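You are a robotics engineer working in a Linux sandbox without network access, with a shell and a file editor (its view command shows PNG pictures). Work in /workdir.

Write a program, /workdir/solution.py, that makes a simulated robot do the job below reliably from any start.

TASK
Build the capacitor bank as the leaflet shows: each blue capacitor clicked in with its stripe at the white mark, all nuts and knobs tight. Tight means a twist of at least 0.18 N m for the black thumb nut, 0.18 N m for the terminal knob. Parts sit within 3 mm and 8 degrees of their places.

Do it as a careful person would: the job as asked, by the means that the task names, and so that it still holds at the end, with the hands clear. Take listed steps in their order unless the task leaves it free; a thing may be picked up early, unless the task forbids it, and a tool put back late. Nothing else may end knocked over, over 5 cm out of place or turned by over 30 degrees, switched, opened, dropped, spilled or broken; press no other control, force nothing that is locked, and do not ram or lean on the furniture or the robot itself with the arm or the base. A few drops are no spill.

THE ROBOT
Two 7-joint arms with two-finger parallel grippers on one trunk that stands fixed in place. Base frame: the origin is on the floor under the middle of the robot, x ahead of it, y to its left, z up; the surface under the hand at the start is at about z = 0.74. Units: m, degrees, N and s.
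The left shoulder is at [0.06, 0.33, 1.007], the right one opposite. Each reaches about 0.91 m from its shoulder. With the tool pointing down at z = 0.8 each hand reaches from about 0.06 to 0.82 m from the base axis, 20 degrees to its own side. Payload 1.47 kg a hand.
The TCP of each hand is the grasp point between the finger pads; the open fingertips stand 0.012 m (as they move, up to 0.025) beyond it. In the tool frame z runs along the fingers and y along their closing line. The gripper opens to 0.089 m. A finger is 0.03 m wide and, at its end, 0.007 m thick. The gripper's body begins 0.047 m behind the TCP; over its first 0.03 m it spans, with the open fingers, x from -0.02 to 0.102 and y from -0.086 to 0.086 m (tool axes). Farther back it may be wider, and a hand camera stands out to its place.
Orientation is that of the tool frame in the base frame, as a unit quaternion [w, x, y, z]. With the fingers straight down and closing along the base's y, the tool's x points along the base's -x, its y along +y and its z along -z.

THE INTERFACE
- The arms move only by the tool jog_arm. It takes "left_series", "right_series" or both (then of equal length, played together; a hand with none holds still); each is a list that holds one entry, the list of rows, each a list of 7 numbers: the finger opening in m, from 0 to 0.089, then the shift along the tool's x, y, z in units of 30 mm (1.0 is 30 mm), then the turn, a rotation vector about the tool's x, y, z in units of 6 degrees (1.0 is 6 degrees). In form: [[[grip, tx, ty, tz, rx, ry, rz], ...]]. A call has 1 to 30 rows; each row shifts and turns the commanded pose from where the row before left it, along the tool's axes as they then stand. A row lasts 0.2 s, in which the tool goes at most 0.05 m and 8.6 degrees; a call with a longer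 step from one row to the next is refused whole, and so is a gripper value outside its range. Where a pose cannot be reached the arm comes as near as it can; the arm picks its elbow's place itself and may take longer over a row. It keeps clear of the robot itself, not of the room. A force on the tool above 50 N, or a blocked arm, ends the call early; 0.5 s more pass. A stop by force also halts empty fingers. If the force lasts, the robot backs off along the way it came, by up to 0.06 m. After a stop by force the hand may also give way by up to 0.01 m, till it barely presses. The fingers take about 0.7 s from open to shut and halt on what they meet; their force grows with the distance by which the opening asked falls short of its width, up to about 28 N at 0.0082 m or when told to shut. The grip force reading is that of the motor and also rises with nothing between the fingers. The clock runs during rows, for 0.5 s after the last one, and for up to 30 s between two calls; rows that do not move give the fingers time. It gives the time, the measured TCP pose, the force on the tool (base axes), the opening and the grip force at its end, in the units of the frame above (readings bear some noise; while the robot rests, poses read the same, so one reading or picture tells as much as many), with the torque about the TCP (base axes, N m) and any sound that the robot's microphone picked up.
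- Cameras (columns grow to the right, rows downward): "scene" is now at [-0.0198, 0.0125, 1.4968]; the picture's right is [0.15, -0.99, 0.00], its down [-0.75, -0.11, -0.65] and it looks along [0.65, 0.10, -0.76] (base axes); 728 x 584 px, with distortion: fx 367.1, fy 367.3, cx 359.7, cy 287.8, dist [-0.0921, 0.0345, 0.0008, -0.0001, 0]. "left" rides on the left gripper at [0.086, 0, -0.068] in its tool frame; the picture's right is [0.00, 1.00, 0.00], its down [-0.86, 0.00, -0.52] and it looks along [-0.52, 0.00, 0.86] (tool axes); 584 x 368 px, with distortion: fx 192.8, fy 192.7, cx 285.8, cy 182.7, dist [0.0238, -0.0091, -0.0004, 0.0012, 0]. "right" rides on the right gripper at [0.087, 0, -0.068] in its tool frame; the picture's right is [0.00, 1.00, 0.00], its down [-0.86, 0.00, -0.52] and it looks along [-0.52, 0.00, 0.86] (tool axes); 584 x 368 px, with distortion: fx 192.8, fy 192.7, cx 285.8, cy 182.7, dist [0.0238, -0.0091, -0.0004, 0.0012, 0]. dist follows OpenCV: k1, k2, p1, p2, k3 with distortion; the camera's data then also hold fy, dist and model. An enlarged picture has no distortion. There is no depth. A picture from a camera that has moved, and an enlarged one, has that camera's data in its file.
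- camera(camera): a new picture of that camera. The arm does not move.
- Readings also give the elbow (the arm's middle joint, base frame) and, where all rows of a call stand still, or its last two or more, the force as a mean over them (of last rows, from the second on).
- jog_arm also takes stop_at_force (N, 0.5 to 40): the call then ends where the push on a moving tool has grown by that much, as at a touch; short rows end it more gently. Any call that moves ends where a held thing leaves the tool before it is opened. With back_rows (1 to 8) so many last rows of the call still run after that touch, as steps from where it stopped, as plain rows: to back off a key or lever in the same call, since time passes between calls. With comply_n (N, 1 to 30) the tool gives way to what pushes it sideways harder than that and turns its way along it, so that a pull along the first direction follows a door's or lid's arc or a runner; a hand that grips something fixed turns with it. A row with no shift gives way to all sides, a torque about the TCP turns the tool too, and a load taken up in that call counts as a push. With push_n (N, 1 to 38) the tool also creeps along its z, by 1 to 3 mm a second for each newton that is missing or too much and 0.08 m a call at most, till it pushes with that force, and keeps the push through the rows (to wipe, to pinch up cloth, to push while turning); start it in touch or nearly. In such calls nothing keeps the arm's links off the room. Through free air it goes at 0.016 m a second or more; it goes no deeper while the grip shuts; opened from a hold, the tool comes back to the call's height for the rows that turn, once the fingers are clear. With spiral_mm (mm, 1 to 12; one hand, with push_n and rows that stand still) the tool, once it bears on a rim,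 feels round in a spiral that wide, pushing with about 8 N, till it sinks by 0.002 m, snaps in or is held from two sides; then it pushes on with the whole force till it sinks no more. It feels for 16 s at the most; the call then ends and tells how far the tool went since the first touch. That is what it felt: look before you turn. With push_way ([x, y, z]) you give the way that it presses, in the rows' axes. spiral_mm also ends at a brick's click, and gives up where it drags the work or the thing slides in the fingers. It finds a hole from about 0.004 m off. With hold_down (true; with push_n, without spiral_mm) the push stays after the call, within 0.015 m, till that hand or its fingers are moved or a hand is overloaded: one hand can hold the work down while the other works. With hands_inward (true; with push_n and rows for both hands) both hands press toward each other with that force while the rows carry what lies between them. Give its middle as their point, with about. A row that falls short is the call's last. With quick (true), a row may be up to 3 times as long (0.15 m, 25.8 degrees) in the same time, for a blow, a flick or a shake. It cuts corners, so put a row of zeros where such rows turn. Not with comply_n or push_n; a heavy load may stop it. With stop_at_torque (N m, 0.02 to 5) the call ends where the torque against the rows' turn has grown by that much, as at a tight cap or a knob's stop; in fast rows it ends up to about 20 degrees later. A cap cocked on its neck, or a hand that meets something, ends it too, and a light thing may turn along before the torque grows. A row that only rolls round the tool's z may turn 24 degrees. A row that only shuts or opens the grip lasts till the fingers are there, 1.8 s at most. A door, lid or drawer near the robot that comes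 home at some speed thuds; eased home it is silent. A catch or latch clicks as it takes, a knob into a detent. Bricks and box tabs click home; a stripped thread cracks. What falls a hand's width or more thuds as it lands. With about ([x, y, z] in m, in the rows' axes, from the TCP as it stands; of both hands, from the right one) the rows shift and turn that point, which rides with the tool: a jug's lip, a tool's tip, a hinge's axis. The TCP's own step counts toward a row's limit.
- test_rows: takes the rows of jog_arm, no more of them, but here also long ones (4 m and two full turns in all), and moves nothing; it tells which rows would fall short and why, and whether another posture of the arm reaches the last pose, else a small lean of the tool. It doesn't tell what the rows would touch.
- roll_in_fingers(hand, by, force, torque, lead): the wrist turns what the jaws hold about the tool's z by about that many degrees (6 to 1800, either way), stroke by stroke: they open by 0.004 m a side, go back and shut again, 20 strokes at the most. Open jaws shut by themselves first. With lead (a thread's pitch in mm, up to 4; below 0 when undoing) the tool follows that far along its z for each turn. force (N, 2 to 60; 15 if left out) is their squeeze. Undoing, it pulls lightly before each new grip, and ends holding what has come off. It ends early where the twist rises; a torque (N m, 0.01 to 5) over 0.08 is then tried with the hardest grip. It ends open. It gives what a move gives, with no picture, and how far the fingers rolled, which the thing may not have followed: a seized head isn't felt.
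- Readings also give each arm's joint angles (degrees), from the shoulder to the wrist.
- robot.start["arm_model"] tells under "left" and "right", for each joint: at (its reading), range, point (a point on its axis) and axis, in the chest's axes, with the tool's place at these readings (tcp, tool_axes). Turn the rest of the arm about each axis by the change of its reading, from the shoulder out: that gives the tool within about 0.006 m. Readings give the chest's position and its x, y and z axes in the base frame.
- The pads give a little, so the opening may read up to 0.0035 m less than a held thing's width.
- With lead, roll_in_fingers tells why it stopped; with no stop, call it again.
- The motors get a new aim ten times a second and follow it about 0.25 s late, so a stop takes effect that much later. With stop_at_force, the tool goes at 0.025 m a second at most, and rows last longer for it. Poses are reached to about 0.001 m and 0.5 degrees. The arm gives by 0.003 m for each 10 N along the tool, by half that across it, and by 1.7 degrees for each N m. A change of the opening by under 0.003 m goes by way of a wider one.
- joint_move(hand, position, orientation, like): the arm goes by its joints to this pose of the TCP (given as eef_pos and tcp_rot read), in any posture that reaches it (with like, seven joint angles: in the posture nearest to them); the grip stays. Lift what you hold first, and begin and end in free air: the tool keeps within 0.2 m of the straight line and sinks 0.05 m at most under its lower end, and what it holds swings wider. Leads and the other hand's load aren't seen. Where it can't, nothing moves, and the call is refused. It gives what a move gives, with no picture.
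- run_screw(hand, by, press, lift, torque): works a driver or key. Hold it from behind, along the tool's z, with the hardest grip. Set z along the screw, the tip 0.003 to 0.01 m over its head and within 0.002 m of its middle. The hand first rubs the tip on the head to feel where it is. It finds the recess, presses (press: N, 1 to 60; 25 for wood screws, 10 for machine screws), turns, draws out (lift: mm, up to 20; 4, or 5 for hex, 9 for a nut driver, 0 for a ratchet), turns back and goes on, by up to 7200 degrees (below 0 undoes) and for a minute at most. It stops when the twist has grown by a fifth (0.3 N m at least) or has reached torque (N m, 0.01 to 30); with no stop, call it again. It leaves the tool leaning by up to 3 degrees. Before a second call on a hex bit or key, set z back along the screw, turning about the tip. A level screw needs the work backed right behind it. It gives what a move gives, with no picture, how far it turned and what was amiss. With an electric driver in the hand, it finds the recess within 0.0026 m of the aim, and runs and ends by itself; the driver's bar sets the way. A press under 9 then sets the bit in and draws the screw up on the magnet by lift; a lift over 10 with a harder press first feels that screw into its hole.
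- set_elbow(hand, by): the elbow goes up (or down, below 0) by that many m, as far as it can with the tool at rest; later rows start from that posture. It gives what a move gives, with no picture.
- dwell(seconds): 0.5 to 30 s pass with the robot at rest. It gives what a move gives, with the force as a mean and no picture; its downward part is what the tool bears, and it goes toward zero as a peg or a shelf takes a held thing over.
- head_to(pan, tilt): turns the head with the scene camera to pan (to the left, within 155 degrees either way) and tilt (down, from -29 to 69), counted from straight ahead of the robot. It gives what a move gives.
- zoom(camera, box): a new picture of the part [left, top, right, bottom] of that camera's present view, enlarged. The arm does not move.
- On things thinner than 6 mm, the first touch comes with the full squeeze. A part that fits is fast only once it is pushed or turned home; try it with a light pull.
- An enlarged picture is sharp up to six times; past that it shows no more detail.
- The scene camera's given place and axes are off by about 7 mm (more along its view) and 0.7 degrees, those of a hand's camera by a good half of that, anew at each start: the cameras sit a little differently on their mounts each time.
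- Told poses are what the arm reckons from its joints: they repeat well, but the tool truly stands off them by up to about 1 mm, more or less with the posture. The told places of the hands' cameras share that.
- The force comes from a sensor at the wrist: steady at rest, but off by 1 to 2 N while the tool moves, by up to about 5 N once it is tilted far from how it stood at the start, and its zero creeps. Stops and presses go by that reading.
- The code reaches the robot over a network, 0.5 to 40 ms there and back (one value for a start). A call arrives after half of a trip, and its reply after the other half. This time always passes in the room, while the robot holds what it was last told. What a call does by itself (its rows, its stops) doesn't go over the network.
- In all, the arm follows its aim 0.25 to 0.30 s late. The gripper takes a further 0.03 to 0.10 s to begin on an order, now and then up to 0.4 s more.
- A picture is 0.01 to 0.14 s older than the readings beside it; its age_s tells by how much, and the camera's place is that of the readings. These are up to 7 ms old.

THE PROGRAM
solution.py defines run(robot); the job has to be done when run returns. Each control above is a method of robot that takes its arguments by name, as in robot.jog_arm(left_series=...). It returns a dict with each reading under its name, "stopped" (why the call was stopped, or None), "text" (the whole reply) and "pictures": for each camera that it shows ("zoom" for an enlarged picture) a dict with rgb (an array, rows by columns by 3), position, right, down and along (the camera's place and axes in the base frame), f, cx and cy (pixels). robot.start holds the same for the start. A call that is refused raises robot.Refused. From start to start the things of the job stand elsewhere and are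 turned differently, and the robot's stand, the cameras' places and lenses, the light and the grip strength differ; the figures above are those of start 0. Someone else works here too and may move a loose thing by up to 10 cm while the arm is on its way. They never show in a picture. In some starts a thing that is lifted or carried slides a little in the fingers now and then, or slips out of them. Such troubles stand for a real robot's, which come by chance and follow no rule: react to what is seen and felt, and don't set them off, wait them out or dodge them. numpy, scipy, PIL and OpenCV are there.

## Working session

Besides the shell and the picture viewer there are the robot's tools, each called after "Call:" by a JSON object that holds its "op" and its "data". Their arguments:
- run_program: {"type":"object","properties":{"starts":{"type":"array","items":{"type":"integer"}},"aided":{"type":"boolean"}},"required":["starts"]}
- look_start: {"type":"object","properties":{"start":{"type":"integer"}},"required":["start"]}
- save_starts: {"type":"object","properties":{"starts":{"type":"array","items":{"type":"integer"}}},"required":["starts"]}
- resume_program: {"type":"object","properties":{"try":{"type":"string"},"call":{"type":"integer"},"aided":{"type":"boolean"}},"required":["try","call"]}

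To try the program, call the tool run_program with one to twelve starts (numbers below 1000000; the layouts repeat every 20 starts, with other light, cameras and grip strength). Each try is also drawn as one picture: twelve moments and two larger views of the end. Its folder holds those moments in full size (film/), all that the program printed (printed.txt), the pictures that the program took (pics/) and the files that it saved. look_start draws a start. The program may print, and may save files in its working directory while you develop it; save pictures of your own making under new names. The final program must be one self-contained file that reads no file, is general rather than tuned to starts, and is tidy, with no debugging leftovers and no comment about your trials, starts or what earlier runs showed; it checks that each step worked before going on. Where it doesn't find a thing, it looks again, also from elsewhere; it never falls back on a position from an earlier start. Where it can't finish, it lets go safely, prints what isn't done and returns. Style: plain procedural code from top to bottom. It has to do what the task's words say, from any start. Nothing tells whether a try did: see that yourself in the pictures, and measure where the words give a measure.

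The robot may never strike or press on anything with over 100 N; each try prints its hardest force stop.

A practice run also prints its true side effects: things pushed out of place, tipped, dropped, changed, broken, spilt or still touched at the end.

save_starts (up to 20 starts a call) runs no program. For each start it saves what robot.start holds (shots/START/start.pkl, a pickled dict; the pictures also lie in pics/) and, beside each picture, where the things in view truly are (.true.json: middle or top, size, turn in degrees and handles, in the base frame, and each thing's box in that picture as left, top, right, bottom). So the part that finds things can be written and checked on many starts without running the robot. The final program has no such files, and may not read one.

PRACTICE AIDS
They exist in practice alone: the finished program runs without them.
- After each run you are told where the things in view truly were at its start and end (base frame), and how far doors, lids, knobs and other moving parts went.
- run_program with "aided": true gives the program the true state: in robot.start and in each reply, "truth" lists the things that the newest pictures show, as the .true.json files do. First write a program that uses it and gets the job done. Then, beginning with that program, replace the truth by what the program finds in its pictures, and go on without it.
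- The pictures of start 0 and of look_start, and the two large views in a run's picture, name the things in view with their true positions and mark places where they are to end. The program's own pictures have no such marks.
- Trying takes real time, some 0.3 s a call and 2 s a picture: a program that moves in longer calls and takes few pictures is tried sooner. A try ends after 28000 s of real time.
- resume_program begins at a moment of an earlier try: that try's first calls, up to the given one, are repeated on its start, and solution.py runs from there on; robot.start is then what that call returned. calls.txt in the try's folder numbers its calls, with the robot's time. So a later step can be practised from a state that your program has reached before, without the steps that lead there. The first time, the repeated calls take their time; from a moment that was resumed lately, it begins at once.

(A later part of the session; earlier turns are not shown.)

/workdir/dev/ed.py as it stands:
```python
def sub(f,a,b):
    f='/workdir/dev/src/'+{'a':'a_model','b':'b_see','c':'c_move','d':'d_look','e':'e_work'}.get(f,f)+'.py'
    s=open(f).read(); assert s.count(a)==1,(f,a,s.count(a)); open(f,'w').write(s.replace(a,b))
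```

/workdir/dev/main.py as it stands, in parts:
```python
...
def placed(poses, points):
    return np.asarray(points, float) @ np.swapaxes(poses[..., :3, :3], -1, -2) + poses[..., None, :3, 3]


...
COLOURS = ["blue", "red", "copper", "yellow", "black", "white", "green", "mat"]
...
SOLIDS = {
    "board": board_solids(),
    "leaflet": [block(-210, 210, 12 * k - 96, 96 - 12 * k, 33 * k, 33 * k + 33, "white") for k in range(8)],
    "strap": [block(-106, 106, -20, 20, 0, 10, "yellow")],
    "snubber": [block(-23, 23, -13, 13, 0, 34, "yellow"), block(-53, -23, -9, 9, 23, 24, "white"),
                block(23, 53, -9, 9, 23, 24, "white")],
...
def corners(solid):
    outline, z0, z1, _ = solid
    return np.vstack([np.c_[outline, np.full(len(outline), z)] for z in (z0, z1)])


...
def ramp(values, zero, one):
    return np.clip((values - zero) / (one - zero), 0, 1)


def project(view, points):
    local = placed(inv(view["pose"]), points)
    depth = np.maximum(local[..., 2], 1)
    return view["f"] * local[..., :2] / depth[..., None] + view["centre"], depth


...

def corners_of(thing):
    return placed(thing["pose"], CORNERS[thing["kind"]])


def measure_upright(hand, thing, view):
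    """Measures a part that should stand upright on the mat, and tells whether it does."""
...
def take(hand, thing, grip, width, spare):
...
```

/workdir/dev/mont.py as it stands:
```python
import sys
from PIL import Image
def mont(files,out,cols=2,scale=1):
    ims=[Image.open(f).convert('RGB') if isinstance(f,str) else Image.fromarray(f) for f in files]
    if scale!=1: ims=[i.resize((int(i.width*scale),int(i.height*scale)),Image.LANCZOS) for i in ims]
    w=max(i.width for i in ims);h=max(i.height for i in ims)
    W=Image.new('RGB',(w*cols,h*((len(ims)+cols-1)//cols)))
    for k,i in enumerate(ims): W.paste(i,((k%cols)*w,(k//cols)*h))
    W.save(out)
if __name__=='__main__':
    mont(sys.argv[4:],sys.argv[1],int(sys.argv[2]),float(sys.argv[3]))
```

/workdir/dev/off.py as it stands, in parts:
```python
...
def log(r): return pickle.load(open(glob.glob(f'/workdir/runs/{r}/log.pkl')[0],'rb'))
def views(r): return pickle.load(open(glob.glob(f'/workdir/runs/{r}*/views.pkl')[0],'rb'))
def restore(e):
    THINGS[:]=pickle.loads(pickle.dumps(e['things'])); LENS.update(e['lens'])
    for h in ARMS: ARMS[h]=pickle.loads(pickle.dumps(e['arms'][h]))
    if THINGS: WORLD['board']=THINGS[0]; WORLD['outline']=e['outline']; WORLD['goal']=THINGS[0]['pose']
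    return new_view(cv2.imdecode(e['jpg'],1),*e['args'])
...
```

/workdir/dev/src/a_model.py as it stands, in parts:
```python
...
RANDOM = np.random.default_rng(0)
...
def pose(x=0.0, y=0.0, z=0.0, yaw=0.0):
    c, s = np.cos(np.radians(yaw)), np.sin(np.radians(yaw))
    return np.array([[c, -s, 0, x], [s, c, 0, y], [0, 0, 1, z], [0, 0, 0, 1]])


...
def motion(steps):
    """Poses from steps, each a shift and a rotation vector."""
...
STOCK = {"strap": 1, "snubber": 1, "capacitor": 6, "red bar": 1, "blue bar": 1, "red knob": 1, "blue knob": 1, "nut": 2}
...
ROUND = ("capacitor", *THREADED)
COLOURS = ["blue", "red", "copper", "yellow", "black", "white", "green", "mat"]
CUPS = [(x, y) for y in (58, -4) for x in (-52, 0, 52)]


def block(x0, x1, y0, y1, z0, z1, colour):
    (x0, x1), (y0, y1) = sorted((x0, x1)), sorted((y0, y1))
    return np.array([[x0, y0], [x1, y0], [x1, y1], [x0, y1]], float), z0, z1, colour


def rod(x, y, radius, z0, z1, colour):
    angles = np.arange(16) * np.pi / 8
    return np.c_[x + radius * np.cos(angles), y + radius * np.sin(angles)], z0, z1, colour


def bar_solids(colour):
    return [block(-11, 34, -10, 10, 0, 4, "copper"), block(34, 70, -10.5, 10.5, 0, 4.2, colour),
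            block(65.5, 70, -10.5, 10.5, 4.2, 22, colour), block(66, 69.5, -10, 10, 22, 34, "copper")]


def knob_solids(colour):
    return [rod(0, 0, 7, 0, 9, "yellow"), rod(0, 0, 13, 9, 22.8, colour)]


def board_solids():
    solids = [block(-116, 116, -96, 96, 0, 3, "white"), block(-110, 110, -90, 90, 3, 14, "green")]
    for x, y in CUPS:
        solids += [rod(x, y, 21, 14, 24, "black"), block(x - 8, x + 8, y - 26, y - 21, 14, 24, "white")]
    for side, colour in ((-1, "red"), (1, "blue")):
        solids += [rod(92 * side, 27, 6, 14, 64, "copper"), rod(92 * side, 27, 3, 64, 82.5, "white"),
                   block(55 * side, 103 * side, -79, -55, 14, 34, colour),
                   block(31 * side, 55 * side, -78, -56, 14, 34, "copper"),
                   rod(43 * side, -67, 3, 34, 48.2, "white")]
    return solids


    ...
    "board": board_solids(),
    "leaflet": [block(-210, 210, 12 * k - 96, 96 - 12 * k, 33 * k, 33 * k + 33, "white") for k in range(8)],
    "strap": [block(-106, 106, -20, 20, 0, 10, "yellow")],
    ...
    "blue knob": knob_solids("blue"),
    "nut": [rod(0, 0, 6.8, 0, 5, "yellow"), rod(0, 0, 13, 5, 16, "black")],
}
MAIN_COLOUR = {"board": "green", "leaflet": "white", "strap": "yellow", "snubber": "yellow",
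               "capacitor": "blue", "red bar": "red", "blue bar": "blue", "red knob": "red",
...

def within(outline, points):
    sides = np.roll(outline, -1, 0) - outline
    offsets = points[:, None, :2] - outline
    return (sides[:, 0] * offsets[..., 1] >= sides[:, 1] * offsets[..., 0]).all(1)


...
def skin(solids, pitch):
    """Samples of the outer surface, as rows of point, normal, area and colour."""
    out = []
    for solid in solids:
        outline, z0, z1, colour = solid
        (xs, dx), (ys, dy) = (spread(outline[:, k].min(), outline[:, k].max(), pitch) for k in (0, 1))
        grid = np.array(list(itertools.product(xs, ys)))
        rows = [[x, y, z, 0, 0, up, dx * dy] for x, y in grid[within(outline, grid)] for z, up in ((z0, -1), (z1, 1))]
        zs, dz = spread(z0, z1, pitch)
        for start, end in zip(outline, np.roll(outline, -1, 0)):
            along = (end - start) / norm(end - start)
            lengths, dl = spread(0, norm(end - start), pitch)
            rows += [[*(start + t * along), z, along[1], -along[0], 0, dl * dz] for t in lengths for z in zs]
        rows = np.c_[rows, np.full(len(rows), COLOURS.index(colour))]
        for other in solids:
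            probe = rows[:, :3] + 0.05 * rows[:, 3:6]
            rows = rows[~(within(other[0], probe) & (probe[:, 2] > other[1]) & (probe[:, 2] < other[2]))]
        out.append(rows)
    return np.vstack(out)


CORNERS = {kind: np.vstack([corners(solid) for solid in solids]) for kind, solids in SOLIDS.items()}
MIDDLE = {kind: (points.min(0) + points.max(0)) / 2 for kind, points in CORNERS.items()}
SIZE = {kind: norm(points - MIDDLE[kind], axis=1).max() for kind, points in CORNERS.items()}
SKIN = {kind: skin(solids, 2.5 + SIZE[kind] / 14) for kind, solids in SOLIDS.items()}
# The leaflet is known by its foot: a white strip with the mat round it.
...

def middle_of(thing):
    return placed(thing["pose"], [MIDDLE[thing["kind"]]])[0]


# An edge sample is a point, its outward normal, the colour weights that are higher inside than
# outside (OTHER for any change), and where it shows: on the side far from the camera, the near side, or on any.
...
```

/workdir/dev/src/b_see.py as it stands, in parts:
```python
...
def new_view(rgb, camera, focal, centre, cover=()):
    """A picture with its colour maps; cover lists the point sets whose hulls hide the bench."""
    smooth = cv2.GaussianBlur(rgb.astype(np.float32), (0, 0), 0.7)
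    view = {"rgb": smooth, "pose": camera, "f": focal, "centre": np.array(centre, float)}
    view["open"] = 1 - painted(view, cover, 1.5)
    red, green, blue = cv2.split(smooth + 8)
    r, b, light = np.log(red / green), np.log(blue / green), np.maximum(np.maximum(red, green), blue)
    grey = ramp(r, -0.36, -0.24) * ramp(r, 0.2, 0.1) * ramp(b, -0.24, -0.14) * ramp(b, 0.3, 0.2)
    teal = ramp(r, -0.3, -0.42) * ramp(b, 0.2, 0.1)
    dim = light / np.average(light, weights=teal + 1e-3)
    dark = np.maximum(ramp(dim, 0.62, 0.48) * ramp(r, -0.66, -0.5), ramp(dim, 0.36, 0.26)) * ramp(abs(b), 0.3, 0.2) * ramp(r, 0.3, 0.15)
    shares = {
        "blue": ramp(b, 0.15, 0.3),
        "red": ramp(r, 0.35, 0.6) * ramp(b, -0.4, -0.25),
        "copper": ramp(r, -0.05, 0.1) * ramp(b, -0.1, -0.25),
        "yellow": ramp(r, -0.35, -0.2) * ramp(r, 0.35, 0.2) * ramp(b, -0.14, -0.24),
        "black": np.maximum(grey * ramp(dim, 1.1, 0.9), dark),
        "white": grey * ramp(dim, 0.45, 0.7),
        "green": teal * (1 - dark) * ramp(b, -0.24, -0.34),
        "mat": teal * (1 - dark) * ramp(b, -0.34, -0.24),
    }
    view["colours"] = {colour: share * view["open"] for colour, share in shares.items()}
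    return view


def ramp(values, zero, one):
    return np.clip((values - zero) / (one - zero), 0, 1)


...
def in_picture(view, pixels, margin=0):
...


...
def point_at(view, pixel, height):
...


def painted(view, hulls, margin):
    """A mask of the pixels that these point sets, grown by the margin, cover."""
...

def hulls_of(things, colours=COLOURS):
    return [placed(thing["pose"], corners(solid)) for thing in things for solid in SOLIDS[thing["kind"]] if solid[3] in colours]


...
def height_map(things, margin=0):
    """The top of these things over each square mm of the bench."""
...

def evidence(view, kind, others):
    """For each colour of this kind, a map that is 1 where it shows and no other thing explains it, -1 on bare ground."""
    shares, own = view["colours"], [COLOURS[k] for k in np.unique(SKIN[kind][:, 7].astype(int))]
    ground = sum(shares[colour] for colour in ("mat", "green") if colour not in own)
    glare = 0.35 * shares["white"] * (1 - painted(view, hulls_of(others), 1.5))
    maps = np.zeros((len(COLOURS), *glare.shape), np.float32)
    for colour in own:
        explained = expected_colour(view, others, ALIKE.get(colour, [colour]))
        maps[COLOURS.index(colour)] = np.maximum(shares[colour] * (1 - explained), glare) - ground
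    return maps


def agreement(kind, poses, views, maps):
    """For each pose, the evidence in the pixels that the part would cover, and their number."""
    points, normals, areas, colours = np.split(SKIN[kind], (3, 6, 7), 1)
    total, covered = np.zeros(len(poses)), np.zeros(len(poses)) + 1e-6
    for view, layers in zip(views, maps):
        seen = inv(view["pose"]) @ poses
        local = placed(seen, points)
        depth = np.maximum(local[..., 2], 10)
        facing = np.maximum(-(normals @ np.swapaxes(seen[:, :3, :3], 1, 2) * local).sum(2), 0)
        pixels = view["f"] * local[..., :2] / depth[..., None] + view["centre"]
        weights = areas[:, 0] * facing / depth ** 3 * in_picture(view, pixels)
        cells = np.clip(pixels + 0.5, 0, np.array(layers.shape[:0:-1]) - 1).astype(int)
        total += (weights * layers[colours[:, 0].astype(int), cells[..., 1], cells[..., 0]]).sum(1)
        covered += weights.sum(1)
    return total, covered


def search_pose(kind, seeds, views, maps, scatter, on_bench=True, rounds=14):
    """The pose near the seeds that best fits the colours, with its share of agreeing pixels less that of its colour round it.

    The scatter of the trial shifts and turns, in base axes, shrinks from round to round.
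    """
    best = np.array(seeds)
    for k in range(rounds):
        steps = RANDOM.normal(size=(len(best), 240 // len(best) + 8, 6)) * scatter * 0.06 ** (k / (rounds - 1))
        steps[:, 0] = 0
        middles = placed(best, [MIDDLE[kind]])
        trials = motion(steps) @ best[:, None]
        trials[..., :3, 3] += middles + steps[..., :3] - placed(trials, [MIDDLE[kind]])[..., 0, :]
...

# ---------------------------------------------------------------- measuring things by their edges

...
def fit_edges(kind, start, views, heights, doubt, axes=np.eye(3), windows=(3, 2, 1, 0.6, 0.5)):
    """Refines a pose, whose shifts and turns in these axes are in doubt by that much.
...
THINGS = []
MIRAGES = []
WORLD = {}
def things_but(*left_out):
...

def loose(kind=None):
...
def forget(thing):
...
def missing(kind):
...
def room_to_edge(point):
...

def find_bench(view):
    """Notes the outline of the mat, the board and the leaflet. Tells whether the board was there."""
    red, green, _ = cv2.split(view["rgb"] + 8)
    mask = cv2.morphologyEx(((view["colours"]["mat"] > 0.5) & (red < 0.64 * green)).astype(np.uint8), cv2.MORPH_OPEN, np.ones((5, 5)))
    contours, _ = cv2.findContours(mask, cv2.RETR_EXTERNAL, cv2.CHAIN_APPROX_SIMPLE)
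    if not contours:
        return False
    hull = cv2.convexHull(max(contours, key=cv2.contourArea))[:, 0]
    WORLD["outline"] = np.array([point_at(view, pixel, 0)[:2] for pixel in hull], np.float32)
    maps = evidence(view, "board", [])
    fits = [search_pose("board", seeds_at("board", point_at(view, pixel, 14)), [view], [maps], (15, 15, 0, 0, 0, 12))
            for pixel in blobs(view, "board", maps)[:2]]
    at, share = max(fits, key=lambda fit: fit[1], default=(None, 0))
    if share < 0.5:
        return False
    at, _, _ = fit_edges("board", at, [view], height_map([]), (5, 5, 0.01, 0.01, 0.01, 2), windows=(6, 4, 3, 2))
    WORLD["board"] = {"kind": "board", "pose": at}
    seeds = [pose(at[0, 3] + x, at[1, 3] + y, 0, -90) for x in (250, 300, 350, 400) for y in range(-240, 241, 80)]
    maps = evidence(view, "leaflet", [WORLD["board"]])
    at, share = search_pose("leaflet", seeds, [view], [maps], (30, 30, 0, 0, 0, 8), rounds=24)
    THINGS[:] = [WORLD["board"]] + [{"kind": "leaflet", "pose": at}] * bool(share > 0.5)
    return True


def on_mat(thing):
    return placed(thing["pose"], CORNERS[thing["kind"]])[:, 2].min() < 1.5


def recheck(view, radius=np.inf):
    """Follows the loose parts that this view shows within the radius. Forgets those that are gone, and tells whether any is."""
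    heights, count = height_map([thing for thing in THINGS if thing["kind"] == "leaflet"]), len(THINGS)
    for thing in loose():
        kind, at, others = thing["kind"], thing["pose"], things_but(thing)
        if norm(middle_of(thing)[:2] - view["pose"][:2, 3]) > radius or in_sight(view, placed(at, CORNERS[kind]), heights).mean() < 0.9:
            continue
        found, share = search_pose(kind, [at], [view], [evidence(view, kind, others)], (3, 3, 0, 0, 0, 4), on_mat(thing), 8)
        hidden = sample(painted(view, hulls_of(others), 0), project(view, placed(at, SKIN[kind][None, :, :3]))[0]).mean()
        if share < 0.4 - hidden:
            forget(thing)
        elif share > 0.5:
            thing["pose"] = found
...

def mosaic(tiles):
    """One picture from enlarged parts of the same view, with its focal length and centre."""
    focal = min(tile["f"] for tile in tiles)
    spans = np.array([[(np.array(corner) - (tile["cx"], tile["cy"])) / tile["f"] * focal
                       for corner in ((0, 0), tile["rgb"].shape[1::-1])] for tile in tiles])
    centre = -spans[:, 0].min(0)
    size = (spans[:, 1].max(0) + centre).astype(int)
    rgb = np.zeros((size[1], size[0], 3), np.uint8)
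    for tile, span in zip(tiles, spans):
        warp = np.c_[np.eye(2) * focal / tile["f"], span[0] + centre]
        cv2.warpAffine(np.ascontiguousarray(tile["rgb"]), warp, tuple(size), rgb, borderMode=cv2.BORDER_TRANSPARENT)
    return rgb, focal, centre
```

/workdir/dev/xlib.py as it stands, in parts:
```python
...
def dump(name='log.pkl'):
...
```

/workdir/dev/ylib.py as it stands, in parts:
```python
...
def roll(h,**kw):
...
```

View /workdir/pics/a.png

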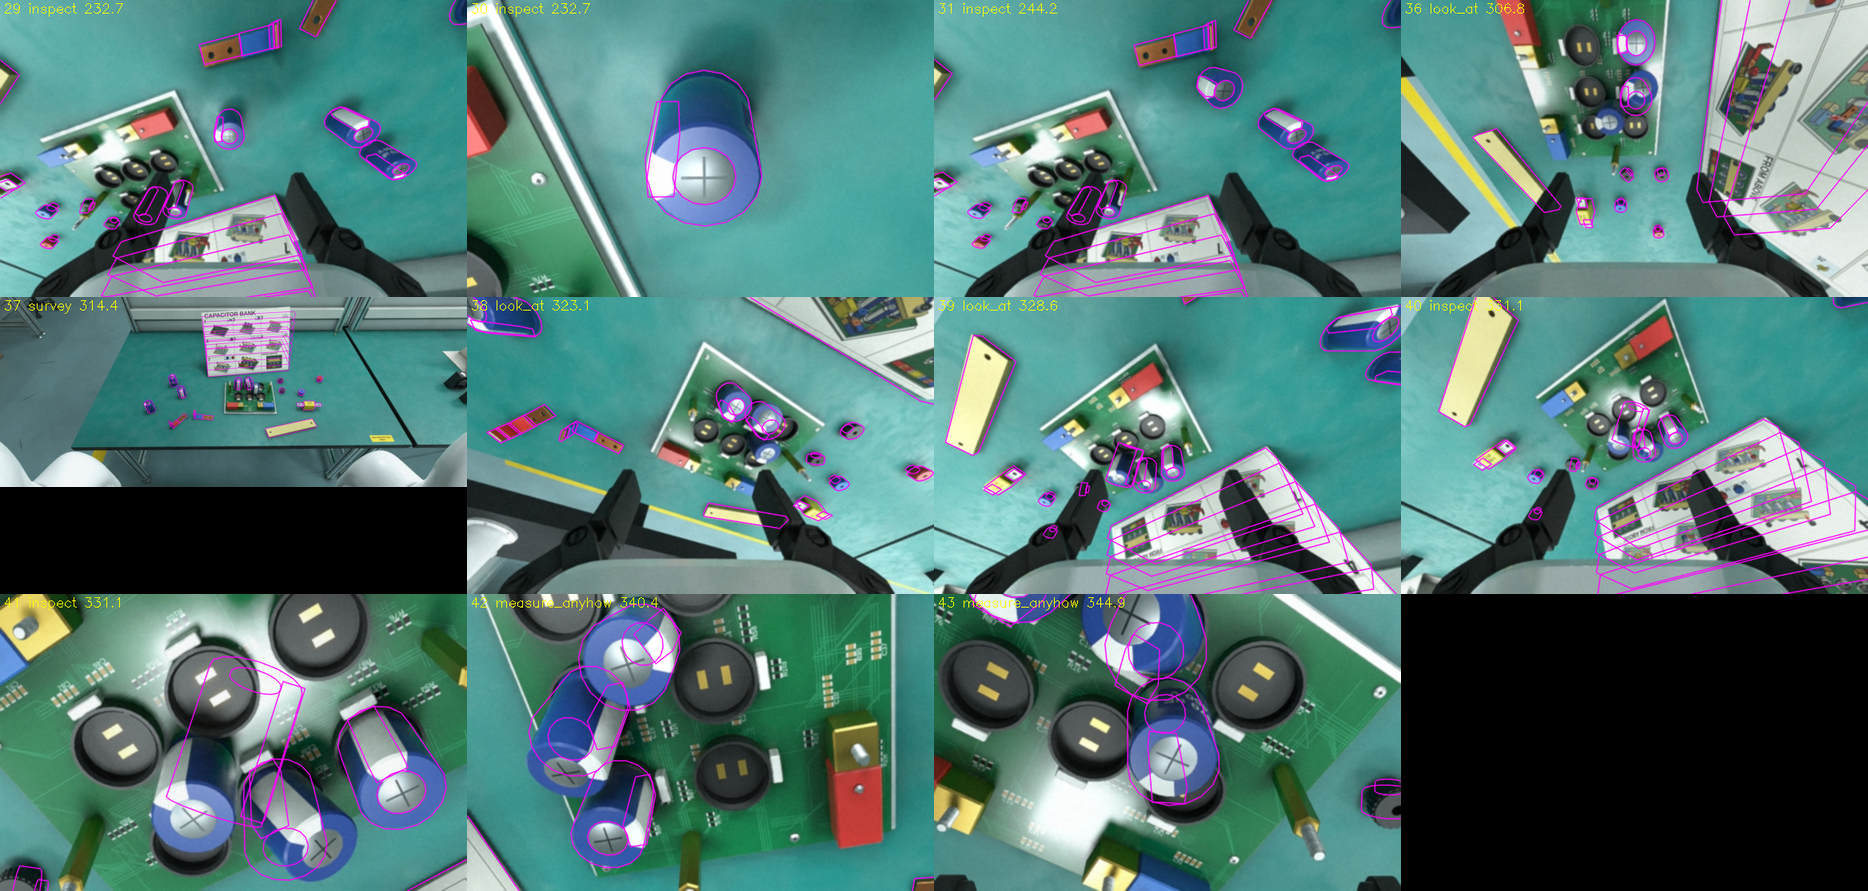

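```bash
cd /workdir/dev; git init -q . 2>/dev/null; git add -A src harness.py off.py >/dev/null; git -c user.name=x -c user.email=x@x commit -qm v1; cat > t7.py <<'E'
from off import *
def planes(solid):
    outline,z0,z1,_=solid; sides=np.roll(outline,-1,0)-outline
    n=np.c_[sides[:,1],-sides[:,0],np.zeros(len(sides))]; n/=norm(n,axis=1)[:,None]
    return np.vstack([n,(0,0,1),(0,0,-1)]),np.r_[(n[:,:2]*outline).sum(1),z1,-z0]
def rend(view,things):
    h,w=view['rgb'].shape[:2]; depth=np.full((h,w),1e4,np.float32); lab=np.full((h,w),-1); names=[]
    rays=np.dstack([(np.dstack(np.meshgrid(np.arange(w),np.arange(h)))-view['centre'])/view['f'],np.ones((h,w))]).astype(np.float32)
    for t in things:
        cam=inv(t['pose'])@view['pose']
        for k,s in enumerate(SOLIDS[t['kind']]):
            p,z=project(view,placed(t['pose'],corners(s)))
            (x0,y0),(x1,y1)=np.clip([p.min(0),p.max(0)+2],0,(w,h)).astype(int)
            if z.min()<8: x0,y0,x1,y1=0,0,w,h
            if x1<=x0 or y1<=y0: continue
            n,o=planes(s); sl=rays[y0:y1,x0:x1]@(n@cam[:3,:3]).T.astype(np.float32)
            tt=(o-n@cam[:3,3]).astype(np.float32)/sl
            a=np.where(sl<0,tt,0); en=a.max(-1); le=np.where(sl>0,tt,np.inf).min(-1)
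            hit=(en<le)&(en<depth[y0:y1,x0:x1])&(en>0); depth[y0:y1,x0:x1][hit]=en[hit]
            top=a.argmax(-1)==len(n)-2
            for f,nm in ((top,'top'),(~top,'side')):
                names.append(f"{t['kind']}/{s[3]}/{nm}"); lab[y0:y1,x0:x1][hit&f]=len(names)-1
    d=rays@view['pose'][:3,:3].T; P=view['pose'][:3,3]-d*view['pose'][2,3]/np.minimum(d[...,2:],-1e-3)
    names.append('mat'); lab[(lab<0)&(P[...,0]>330)&(P[...,0]<760)&(abs(P[...,1])<500)]=len(names)-1
    return lab,names
acc={}
for r in ('023','024_start0','024_start3','024_start4','024_start2'):
    V=views(r)
    for i in range(11,len(V)-1 if r!='024_start2' else 35):
        if V[i]['tag'] not in('inspect','check_seated') or V[i]['args'][1]>200 and i%2: continue
        v=restore(V[i]); lab,names=rend(v,V[i]['things'] if V[i]['args'][1]<200 else V[i+1]['things'])
        red,green,blue=cv2.split(v['rgb']+8); r_,b_=np.log(red/green),np.log(blue/green); light=np.maximum(np.maximum(red,green),blue)
        teal=ramp(r_,-.3,-.42)*ramp(b_,.2,.1); dim=light/np.average(light,weights=teal+1e-3)
        for nm in set(names):
            m=np.isin(lab,[k for k,x in enumerate(names) if x==nm])&(v['open']>.5); m=cv2.erode(m.astype(np.uint8),np.ones((3,3)))>0
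            if m.sum()>20:
                k=np.random.choice(m.sum(),min(m.sum(),60)); acc.setdefault(nm,[]).append(np.c_[r_[m][k],b_[m][k],dim[m][k],np.array([v['colours'][c][m][k] for c in COLOURS]).T])
acc={k:np.vstack(x) for k,x in acc.items()}; pickle.dump(acc,open('/tmp/acc.pkl','wb'))
print(' '*28,COLOURS)
for k in sorted(acc):
    if not k.startswith('leaf'): print(f'{k:28s}',acc[k][:,3:].mean(0),np.percentile(acc[k][:,2],[10,50,90]))
E
time python3 t7.py 2>&1 | grep -v Warn
```

```text
  tt=(o-n@cam[:3,3]).astype(np.float32)/sl
                             ['blue', 'red', 'copper', 'yellow', 'black', 'white', 'green', 'mat']
blue bar/blue/side           [0.95 0.   0.   0.   0.01 0.   0.   0.02] [0.51 0.67 1.02]
blue bar/blue/top            [0.96 0.   0.   0.   0.   0.04 0.   0.  ] [1.09 1.29 1.48]
blue bar/copper/side         [0.04 0.   0.4  0.46 0.31 0.04 0.02 0.06] [0.37 0.51 0.85]
blue bar/copper/top          [0.   0.   0.8  0.31 0.02 0.15 0.   0.  ] [0.81 1.32 1.65]
blue knob/blue/side          [0.87 0.   0.   0.   0.06 0.03 0.   0.02] [0.46 0.59 0.78]
blue knob/blue/top           [0.84 0.   0.   0.   0.   0.15 0.   0.  ] [1.11 1.39 1.57]
blue knob/yellow/side        [0.   0.   0.   0.08 0.   0.   0.92 0.  ] [0.28 0.32 0.4 ]
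board/black/side             [0.   0.   0.   0.05 0.52 0.   0.32 0.1 ] [0.16 0.22 0.33]
board/black/top              [0.05 0.   0.04 0.06 0.89 0.17 0.   0.  ] [0.18 0.39 0.72]
board/blue/side              [0.89 0.   0.   0.   0.01 0.   0.   0.04] [0.53 0.7  0.93]
board/blue/top               [0.93 0.   0.   0.   0.   0.06 0.   0.  ] [1.24 1.49 1.65]
board/copper/side            [0.   0.   0.01 0.15 0.   0.   0.76 0.  ] [0.4  0.52 0.64]
board/copper/top             [0.   0.   0.69 0.87 0.01 0.12 0.   0.  ] [0.76 1.4  1.74]
board/green/side             [0.   0.   0.   0.01 0.51 0.78 0.04 0.06] [0.58 0.88 1.28]
board/green/top              [0.   0.   0.   0.03 0.04 0.16 0.62 0.14] [0.55 0.81 1.23]
board/red/side               [0.   0.69 0.85 0.01 0.   0.   0.   0.  ] [0.53 0.74 0.93]
board/red/top                [0.   0.9  0.04 0.   0.   0.01 0.   0.  ] [1.22 1.44 1.72]
board/white/side             [0.   0.   0.02 0.06 0.46 0.74 0.   0.07] [0.5  0.93 1.48]
board/white/top              [0.   0.   0.   0.   0.1  0.97 0.   0.01] [0.97 1.4  1.72]
capacitor/blue/side          [0.71 0.   0.   0.01 0.19 0.04 0.   0.06] [0.32 0.55 0.88]
capacitor/blue/top           [0.88 0.   0.   0.   0.01 0.1  0.   0.03] [0.89 1.11 1.36]
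capacitor/white/side         [0.02 0.   0.   0.   0.34 0.91 0.   0.04] [0.75 1.07 1.34]
capacitor/white/top          [0.01 0.   0.   0.   0.38 0.93 0.   0.02] [0.68 1.15 1.68]
mat                          [0.   0.   0.01 0.01 0.03 0.08 0.   0.87] [0.84 1.04 1.22]
nut/black/side               [0.   0.   0.2  0.34 0.66 0.04 0.   0.06] [0.22 0.33 0.64]
nut/black/top                [0.   0.   0.01 0.02 0.87 0.54 0.   0.03] [0.43 0.62 0.98]
nut/yellow/side              [0.   0.   0.29 0.28 0.7  0.27 0.   0.  ] [0.22 0.59 0.9 ]
red bar/copper/side          [0.   0.06 0.78 0.27 0.04 0.01 0.   0.03] [0.43 0.72 1.19]
red bar/copper/top           [0.   0.01 0.94 0.18 0.01 0.03 0.   0.  ] [0.71 1.01 1.63]
red bar/red/side             [0.   0.91 0.12 0.   0.02 0.01 0.   0.  ] [0.54 0.88 1.13]
red bar/red/top              [0.   0.96 0.03 0.   0.   0.   0.   0.  ] [0.97 1.32 1.58]
red knob/red/side            [0.   0.84 0.23 0.   0.02 0.01 0.   0.  ] [0.55 0.75 1.06]
red knob/red/top             [0.   0.75 0.02 0.   0.01 0.02 0.   0.  ] [1.14 1.37 1.55]
red knob/yellow/side         [0.   0.   0.1  0.13 0.24 0.06 0.55 0.01] [0.32 0.33 0.53]
snubber/white/top            [0.   0.   0.01 0.03 0.1  0.95 0.   0.01] [0.92 1.38 1.64]
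snubber/yellow/side          [0.   0.   0.13 0.93 0.01 0.02 0.   0.01] [0.5  0.77 1.06]
snubber/yellow/top           [0.   0.   0.4  0.98 0.   0.01 0.   0.  ] [1.25 1.53 1.68]
strap/yellow/side            [0.   0.   0.34 0.95 0.02 0.01 0.   0.02] [0.56 0.78 1.19]
strap/yellow/top             [0.   0.   0.55 0.98 0.   0.02 0.   0.  ] [1.38 1.6  1.76]bash: git: command not found
bash: git: command not found

real	0m50.843s
user	0m49.684s
sys	0m1.268s
```

```bash
cd /workdir/dev; mkdir -p bak; cp -r src bak/v1; python3 - <<'E'
from ed import sub
sub('a','''COLOURS = ["blue", "red", "copper", "yellow", "black", "white", "green", "mat"]
''','')
sub('a','''CUPS = [(x, y) for y in (58, -4) for x in (-52, 0, 52)]
''','''CUPS = [(x, y) for y in (58, -4) for x in (-52, 0, 52)]

# How well each colour in a picture fits a material, its own colour first. Shade, glare and mirroring give the others.
LOOKS = {
    "blue": {"blue": 1, "black": 0.45, "grey": 0.3, "white": 0.3, "teal": 0.15},
    "red": {"red": 1, "copper": 0.6, "white": 0.3},
    "copper": {"copper": 1, "yellow": 0.7, "white": 0.4, "black": 0.4, "green": 0.3},
    "yellow": {"yellow": 1, "copper": 0.7, "white": 0.2},
    "brass": {"yellow": 1, "copper": 1, "green": 0.6, "black": 0.5, "grey": 0.4, "white": 0.4},
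    "black": {"black": 1, "grey": 1, "white": 0.3, "green": 0.3, "yellow": 0.2, "teal": 0.15},
    "white": {"white": 1, "grey": 0.9, "black": 0.3},
    "green": {"green": 1, "white": 0.8, "teal": 0.5, "grey": 0.35, "black": 0.35, "yellow": 0.3},
    "mat": {"teal": 1, "white": 0.5, "green": 0.4, "grey": 0.2, "black": 0.15},
    "print": dict.fromkeys(("white", "grey", "black", "blue", "red", "copper", "yellow", "green", "teal"), 1),
}
MATERIALS = list(LOOKS)
''')
s=open('src/a_model.py').read()
s=s.replace('colour','material').replace('How well each material in a picture fits a material, its own material first','How well each colour in a picture fits a material, its own colour first').replace('the material weights','the colour weights')
s=s.replace('COLOURS.index','MATERIALS.index').replace('MAIN_COLOUR','MAIN_MATERIAL')
s=s.replace('rod(0, 0, 7, 0, 9, "yellow")','rod(0, 0, 7, 0, 9, "brass")').replace('rod(0, 0, 6.8, 0, 5, "yellow")','rod(0, 0, 6.8, 0, 5, "brass")').replace('rod(92 * side, 27, 6, 14, 64, "copper")','rod(92 * side, 27, 6, 14, 64, "brass")').replace('-78, -56, 14, 34, "copper")','-78, -56, 14, 34, "brass")')
s=s.replace('33 * k + 33, "white")','33 * k + 33, "print")')
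s=s.replace('''SKIN = {kind: skin(solids, 2.5 + SIZE[kind] / 14) for kind, solids in SOLIDS.items()}''','''PITCH = {kind: 2.5 + size / 14 for kind, size in SIZE.items()}
SKIN = {kind: skin(solids, PITCH[kind]) for kind, solids in SOLIDS.items()}''')
s=s.replace('''def within(outline, points):''','''def faces(solid):
    """The outward normals of a solid's faces, and how far along them the faces lie."""
    outline, z0, z1, _ = solid
    sides = np.roll(outline, -1, 0) - outline
    normals = np.c_[sides[:, 1], -sides[:, 0], np.zeros(len(sides))]
    return np.vstack([normals, (0, 0, 1), (0, 0, -1)]), np.r_[(normals[:, :2] * outline).sum(1), z1, -z0]


def within(outline, points):''')
open('src/a_model.py','w').write(s)

s=open('src/b_see.py').read()
a=s.index('    shares = {'); b=s.index('def ramp')
s=s[:a]+'''    shares = {
        "blue": ramp(b, 0.15, 0.3),
        "red": ramp(r, 0.35, 0.6) * ramp(b, -0.4, -0.25),
        "copper": ramp(r, -0.05, 0.1) * ramp(b, -0.1, -0.25),
        "yellow": ramp(r, -0.35, -0.2) * ramp(r, 0.35, 0.2) * ramp(b, -0.14, -0.24),
        "black": dark,
        "grey": grey * ramp(dim, 0.35, 0.48) * ramp(dim, 1.15, 0.95),
        "white": grey * ramp(dim, 0.8, 1.0),
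        "green": teal * (1 - dark) * ramp(b, -0.24, -0.34),
        "teal": teal * (1 - dark) * ramp(b, -0.34, -0.24),
    }
    view["fits"] = np.array([np.max([fit * shares[colour] for colour, fit in looks.items()], axis=0) for looks in LOOKS.values()])
    return view


'''+s[b:]
s=s.replace('"""A picture with its colour maps; cover','"""A picture with maps of how well it fits each material; cover')
s=s.replace('''def hulls_of(things, colours=COLOURS):
    return [placed(thing["pose"], corners(solid)) for thing in things for solid in SOLIDS[thing["kind"]] if solid[3] in colours]
''','''def hulls_of(things):
    return [placed(thing["pose"], corners(solid)) for thing in things for solid in SOLIDS[thing["kind"]]]


def render(view, things):
    """For each pixel, the material that these things on the mat would show there, and one over its depth."""
    height, width = view["rgb"].shape[:2]
    materials, nearness = np.full((height, width), MATERIALS.index("mat")), np.zeros((height, width), np.float32)
    xs, ys = ((np.arange(size, dtype=np.float32) - centre) / view["f"] for size, centre in zip((width, height), view["centre"].tolist()))
    for thing in things:
        camera = inv(thing["pose"]) @ view["pose"]
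        for solid in SOLIDS[thing["kind"]]:
            pixels, _ = project(view, placed(thing["pose"], corners(solid)))
            (x0, y0), (x1, y1) = np.clip([pixels.min(0), pixels.max(0) + 2], 0, (width, height)).astype(int)
            normals, offsets = faces(solid)
            gaps = offsets - normals @ camera[:3, 3] + 1e-6
            if x0 < x1 and y0 < y1 and gaps.min() < 0:
                slopes = (normals @ camera[:3, :3] / gaps[:, None]).astype(np.float32)[:, :, None, None]
                planes = slopes[:, 0] * xs[x0:x1] + (slopes[:, 1] * ys[y0:y1, None] + slopes[:, 2])
                entry = planes[gaps < 0].min(0)
                hit = (entry > planes[gaps > 0].max(0)) & (entry > nearness[y0:y1, x0:x1])
                nearness[y0:y1, x0:x1][hit], materials[y0:y1, x0:x1][hit] = entry[hit], MATERIALS.index(solid[3])
    return materials, nearness
''')
a=s.index('ALIKE = '); b=s.index('# ---------------------------------------------------------------- measuring things')
s=s[:a]+'''def evidence(view, kind, others):
    """What a view says for a thing of this kind, besides the others.

    For each of its materials, "gain" is how much better that fits a pixel than what the others would show
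    there, and "scope" how much better it could fit at best.
    """
    materials, nearness = render(view, others)
    scale = view["f"] / max(view["pose"][2, 3], 100)
    slack = np.ones((2 * round(0.6 * scale + 0.5) + 1,) * 2, np.uint8)
    expected = {MATERIALS[k]: cv2.dilate((materials == k).astype(np.uint8), slack).astype(np.float32)
                for k in np.flatnonzero(np.bincount(materials.ravel()))}
    known = np.max([mask * view["fits"][MATERIALS.index(other)] for other, mask in expected.items()], axis=0)
    gain, scope = np.zeros((2, *view["fits"].shape), np.float32)
    for k in np.unique(SKIN[kind][:, 7].astype(int)):
        colour = next(iter(LOOKS[MATERIALS[k]]))
        better = view["fits"][k] - (0.6 if kind == "leaflet" else known)
        gain[k] = cv2.GaussianBlur(better * view["open"], (0, 0), 0.2 * PITCH[kind] * scale)
        scope[k] = view["open"] * (1 - np.max([mask * LOOKS[other].get(colour, 0) for other, mask in expected.items()], axis=0))
    return {"view": view, "gain": gain, "scope": scope, "nearness": nearness}


def agreement(kind, poses, proofs, layer="gain"):
    """For each pose, the sum of that layer over the pixels that the thing would cover, and their number."""
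    points, normals, areas, materials = np.split(SKIN[kind], (3, 6, 7), 1)
    total, covered = np.zeros(len(poses)), np.zeros(len(poses)) + 1e-6
    for proof in proofs:
        view, (height, width) = proof["view"], proof["nearness"].shape
        seen = (inv(view["pose"]) @ poses).astype(np.float32)
        x, y, depth = np.moveaxis(seen[:, :3, :3] @ points.T.astype(np.float32) + seen[:, :3, 3:], 1, 0)
        camera = -(seen[:, :3, :3] * seen[:, :3, 3:]).sum(1)
        depth = np.maximum(depth, 10)
        weights = np.maximum(camera @ normals.T - (normals * points).sum(1), 0) * areas[:, 0] / (depth * depth * depth)
        columns, rows = (view["f"] * along / depth + centre + 0.5 for along, centre in zip((x, y), view["centre"].tolist()))
        cells = np.clip(rows, 0, height - 1).astype(int) * width + np.clip(columns, 0, width - 1).astype(int)
        shown = (columns > 0) & (columns < width) & (rows > 0) & (rows < height) & ((depth - 3) * proof["nearness"].take(cells) < 1)
        total += (weights * shown * proof[layer].take(cells + materials[:, 0].astype(int) * height * width)).sum(1)
        covered += weights.sum(1)
    return total, covered


def search_pose(kind, seeds, proofs, scatter, on_bench=True, rounds=14):
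    """The pose near the seeds that fits the evidence best, and its share of what could agree, less the share of its colour round it.

    The scatter of the trial shifts and turns, in base axes, shrinks from round to round.
    """
    best = np.array(seeds)
    for k in range(rounds):
        steps = RANDOM.normal(size=(len(best), 240 // len(best) + 12, 6)) * scatter * 0.06 ** (k / (rounds - 1))
        steps[:, 0] = 0
        middles = placed(best, [MIDDLE[kind]])
        trials = motion(steps) @ best[:, None]
        trials[..., :3, 3] += middles + steps[..., :3] - placed(trials, [MIDDLE[kind]])[..., 0, :]
        lowest = placed(trials, CORNERS[kind])[..., 2].min(-1)
        trials[..., 2, 3] -= lowest if on_bench else np.minimum(lowest, 0)
        total = agreement(kind, trials.reshape(-1, 4, 4), proofs)[0].reshape(steps.shape[:2])
        order = np.argsort(-total.max(1))[:max(1, int(len(best) * 0.75))]
        best = trials[order, total.argmax(1)[order]]
    scope, covered = agreement(kind, best[:1], proofs, "scope")
    hulls = hulls_of([{"kind": kind, "pose": best[0]}])
    halos = [proof["gain"][MATERIALS.index(MAIN_MATERIAL[kind])][painted(proof["view"], hulls, 8) > painted(proof["view"], hulls, 3)]
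             for proof in proofs]
    return best[0], total.max() / max(scope[0], 0.3 * covered[0]) - (kind in STOCK) * np.maximum(np.concatenate(halos + [[0]]), 0).mean()


def seeds_at(kind, point, upright=True):
    """Poses of a part about this point: upright ones, or ones on each of its sides."""
    turns = [(0, 0)] if upright else [(0, 0), (180, 0), (90, 0), (-90, 0), (0, 90), (0, -90)]
    yaws = range(0, 360, 30 if upright else 60)
    return [pose(*point, yaw) @ motion([0, 0, 0, *turn, 0]) @ pose(*-MIDDLE[kind]) for turn in turns for yaw in yaws]


def blobs(kind, proofs):
    """The views and middles of the patches of the kind's main material, those of the most fitting size first."""
    main, found = MATERIALS.index(MAIN_MATERIAL[kind]), []
    expected = SKIN[kind][SKIN[kind][:, 7] == main, 6].sum() / 4
    for proof in proofs:
        view = proof["view"]
        _, _, stats, centres = cv2.connectedComponentsWithStats((proof["gain"][main] > 0.35).astype(np.uint8))
        for area, centre in zip(stats[1:, 4], centres[1:]):
            point = point_at(view, centre, 15)
            ratio = area * (project(view, [point])[1][0] / view["f"]) ** 2 / expected
            if ratio > 0.08 and room_to_edge(point) > 8:
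                found.append((abs(np.log(ratio)), view, centre))
    return [entry[1:] for entry in sorted(found, key=lambda entry: entry[0])]


'''+s[b:]
a=s.index('def find_bench'); b=s.index('def mosaic')
s=s[:a]+'''def find_bench(view):
    """Notes the outline of the mat, the board and the leaflet. Tells whether the board was there."""
    red, green, _ = cv2.split(view["rgb"] + 8)
    mask = ((view["fits"][MATERIALS.index("mat")] > 0.55) & (red < 0.64 * green)).astype(np.uint8)
    contours, _ = cv2.findContours(cv2.morphologyEx(mask, cv2.MORPH_OPEN, np.ones((5, 5))), cv2.RETR_EXTERNAL, cv2.CHAIN_APPROX_SIMPLE)
    if not contours:
        return False
    hull = cv2.convexHull(max(contours, key=cv2.contourArea))[:, 0]
    WORLD["outline"] = np.array([point_at(view, pixel, 0)[:2] for pixel in hull], np.float32)
    proofs = [evidence(view, "board", [])]
    fits = [search_pose("board", seeds_at("board", point_at(view, pixel, 14)), proofs, (15, 15, 0, 0, 0, 12))
            for _, pixel in blobs("board", proofs)[:2]]
    at, share = max(fits, key=lambda fit: fit[1], default=(None, 0))
    if share < 0.4:
        return False
    at, _, _ = fit_edges("board", at, [view], height_map([]), (5, 5, 0.01, 0.01, 0.01, 2), windows=(6, 4, 3, 2))
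    WORLD["board"] = {"kind": "board", "pose": at}
    seeds = [pose(at[0, 3] + x, at[1, 3] + y, 0, -90) for x in (250, 300, 350, 400) for y in range(-240, 241, 80)]
    at, share = search_pose("leaflet", seeds, [evidence(view, "leaflet", [WORLD["board"]])], (30, 30, 0, 0, 0, 8), rounds=24)
    THINGS[:] = [WORLD["board"]] + [{"kind": "leaflet", "pose": at}] * bool(share > 0.3)
    return True


def on_mat(thing):
    return placed(thing["pose"], CORNERS[thing["kind"]])[:, 2].min() < 1.5


def over_board(point, margin=2):
    return bool((abs(placed(inv(WORLD["board"]["pose"]), [point])[0, :2]) < (116 + margin, 96 + margin)).all())


def recheck(view, radius=np.inf):
    """Follows the parts on the mat that this view shows within the radius. Forgets those that are gone, and tells whether any is."""
    count = len(THINGS)
    for thing in filter(on_mat, loose()):
        kind, at = thing["kind"], thing["pose"]
        if norm(middle_of(thing)[:2] - view["pose"][:2, 3]) > radius or not in_picture(view, project(view, corners_of(thing))[0]).all():
            continue
        proofs = [evidence(view, kind, things_but(thing))]
        if np.divide(*agreement(kind, at[None], proofs, "scope"))[0] > 0.55:
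            found, share = search_pose(kind, [at], proofs, (3, 3, 0, 0, 0, 4), rounds=8)
            if share < 0.3:
                forget(thing)
            elif share > 0.6 and "measured" not in thing:
                thing["pose"] = found
    return len(THINGS) < count


def discover(views, radius=np.inf):
    """Adds the missing parts that these views show within the radius, at rough poses. A part on the board takes two views."""
    for upright, least in ((True, 0.75), (True, 0.6), (False, 0.4)):
        for kind in STOCK:
            while missing(kind) > 0:
                proofs, fits = [evidence(view, kind, THINGS) for view in views], []
                for view, pixel in blobs(kind, proofs):
                    point = point_at(view, pixel, MIDDLE[kind][2])
                    over = [place for place in (point_at(view, pixel, height) for height in (30, 50, 80)) if over_board(place, 20)]
                    if len(fits) > 2 + len(views) or norm(point[:2] - view["pose"][:2, 3]) > radius:
                        continue
                    if upright:
                        fit = search_pose(kind, seeds_at(kind, point), proofs, (10, 10, 0, 0, 0, 15))
                    else:
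                        over *= len(views) > 1
                        seeds = sum((seeds_at(kind, place, False) for place in [point, *over]), [])
                        fit = search_pose(kind, seeds, proofs, (8, 8, 6, 15, 15, 15), not over, 18)
                    middle = placed(fit[0], [MIDDLE[kind]])[0]
                    mirage = any(kind == other and norm(middle - place) < 20 for other, place in MIRAGES)
                    if not mirage and (not over_board(middle) or (len(views) > 1 and not upright)):
                        fits.append(fit)
                        if fit[1] > 0.8:
                            break
                at, share = max(fits, key=lambda fit: fit[1], default=(None, 0))
                if share < least:
                    break
                THINGS.append({"kind": kind, "pose": at})


'''+s[b:]
open('src/b_see.py','w').write(s)
sub('d','''def corners_of(thing):
    return placed(thing["pose"], CORNERS[thing["kind"]])


''','')
sub('a','''def middle_of(thing):''','''def corners_of(thing):
    return placed(thing["pose"], CORNERS[thing["kind"]])


def middle_of(thing):''')
sub('b','''return placed(thing["pose"], CORNERS[thing["kind"]])[:, 2].min() < 1.5''','''return corners_of(thing)[:, 2].min() < 1.5''')
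E
cat t2.py
```

```text
from off import *
from sv import load
NAME={'link board':['board'],'hold-down strap':['strap'],'sleeved bus bar':['red bar','blue bar'],'snubber capacitor':['snubber'],'link capacitor':['capacitor'],'black thumb nut':['nut'],'terminal knob':['red knob','blue knob']}
ims=[]
for s in map(int,sys.argv[1:]):
    L=load(s); tiles=[e['pic'] for e in L if e['tag']=='tile']; t0=time.time()
    rgb,f,c=mosaic(tiles); v=new_view(rgb,cam_of(tiles[0]),f,c); THINGS.clear()
    ok=find_bench(v); discover(v); recheck(v); recheck(v); discover(v)
    sh={}
    for x in loose(): sh.setdefault(x['kind'],[]).append(round(search_pose(x['kind'],[x['pose']],[v],[evidence(v,x['kind'],things_but(x))],(1,1,0,0,0,1),rounds=3)[1],2))
    print({k:float(min(a)) for k,a in sh.items()})
    T=L[-1]['truth']; b=[t for t in T if t['name']=='link board'][0]; off=np.array(b['centre'][:2])*1e3-WORLD['board']['pose'][:2,3]
    out=[]
    for t in [t for t in T if t['name'] in NAME]:
        c=[(norm(middle_of(x)[:2]+off-np.array(t['centre'][:2])*1e3),x) for x in THINGS if x['kind'] in NAME[t['name']]]
        d,x=min(c,key=lambda e:e[0],default=(999,None)); dy=wrap(direction(x['pose'][:2,0])-t['yaw']) if x else 0
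        k=x['kind'] if x else t['name']
        if k in('strap','snubber'): dy=(dy+90)%180-90
        if k=='nut' or 'knob' in k: dy=0
        if d>17 or abs(dy)>(25 if k=='capacitor' else 6) or lean_of(x['pose'])>5: out.append(f"{k} {d:.0f}mm {dy:.0f}deg lean {lean_of(x['pose']):.0f}")
    print(s,ok,f"{time.time()-t0:.1f}s off {off}",{k:missing(k) for k in STOCK if missing(k)},out)
    im=draw(v,THINGS); cv2.polylines(im,[project(v,np.c_[WORLD['outline'],np.zeros(len(WORLD['outline']))])[0].astype(np.int32)],True,(255,255,0))
    ims.append(im[100:800,100:1350])
mont([i[:330,200:1050] for i in ims],'../pics/a.png',4,0.5)
```

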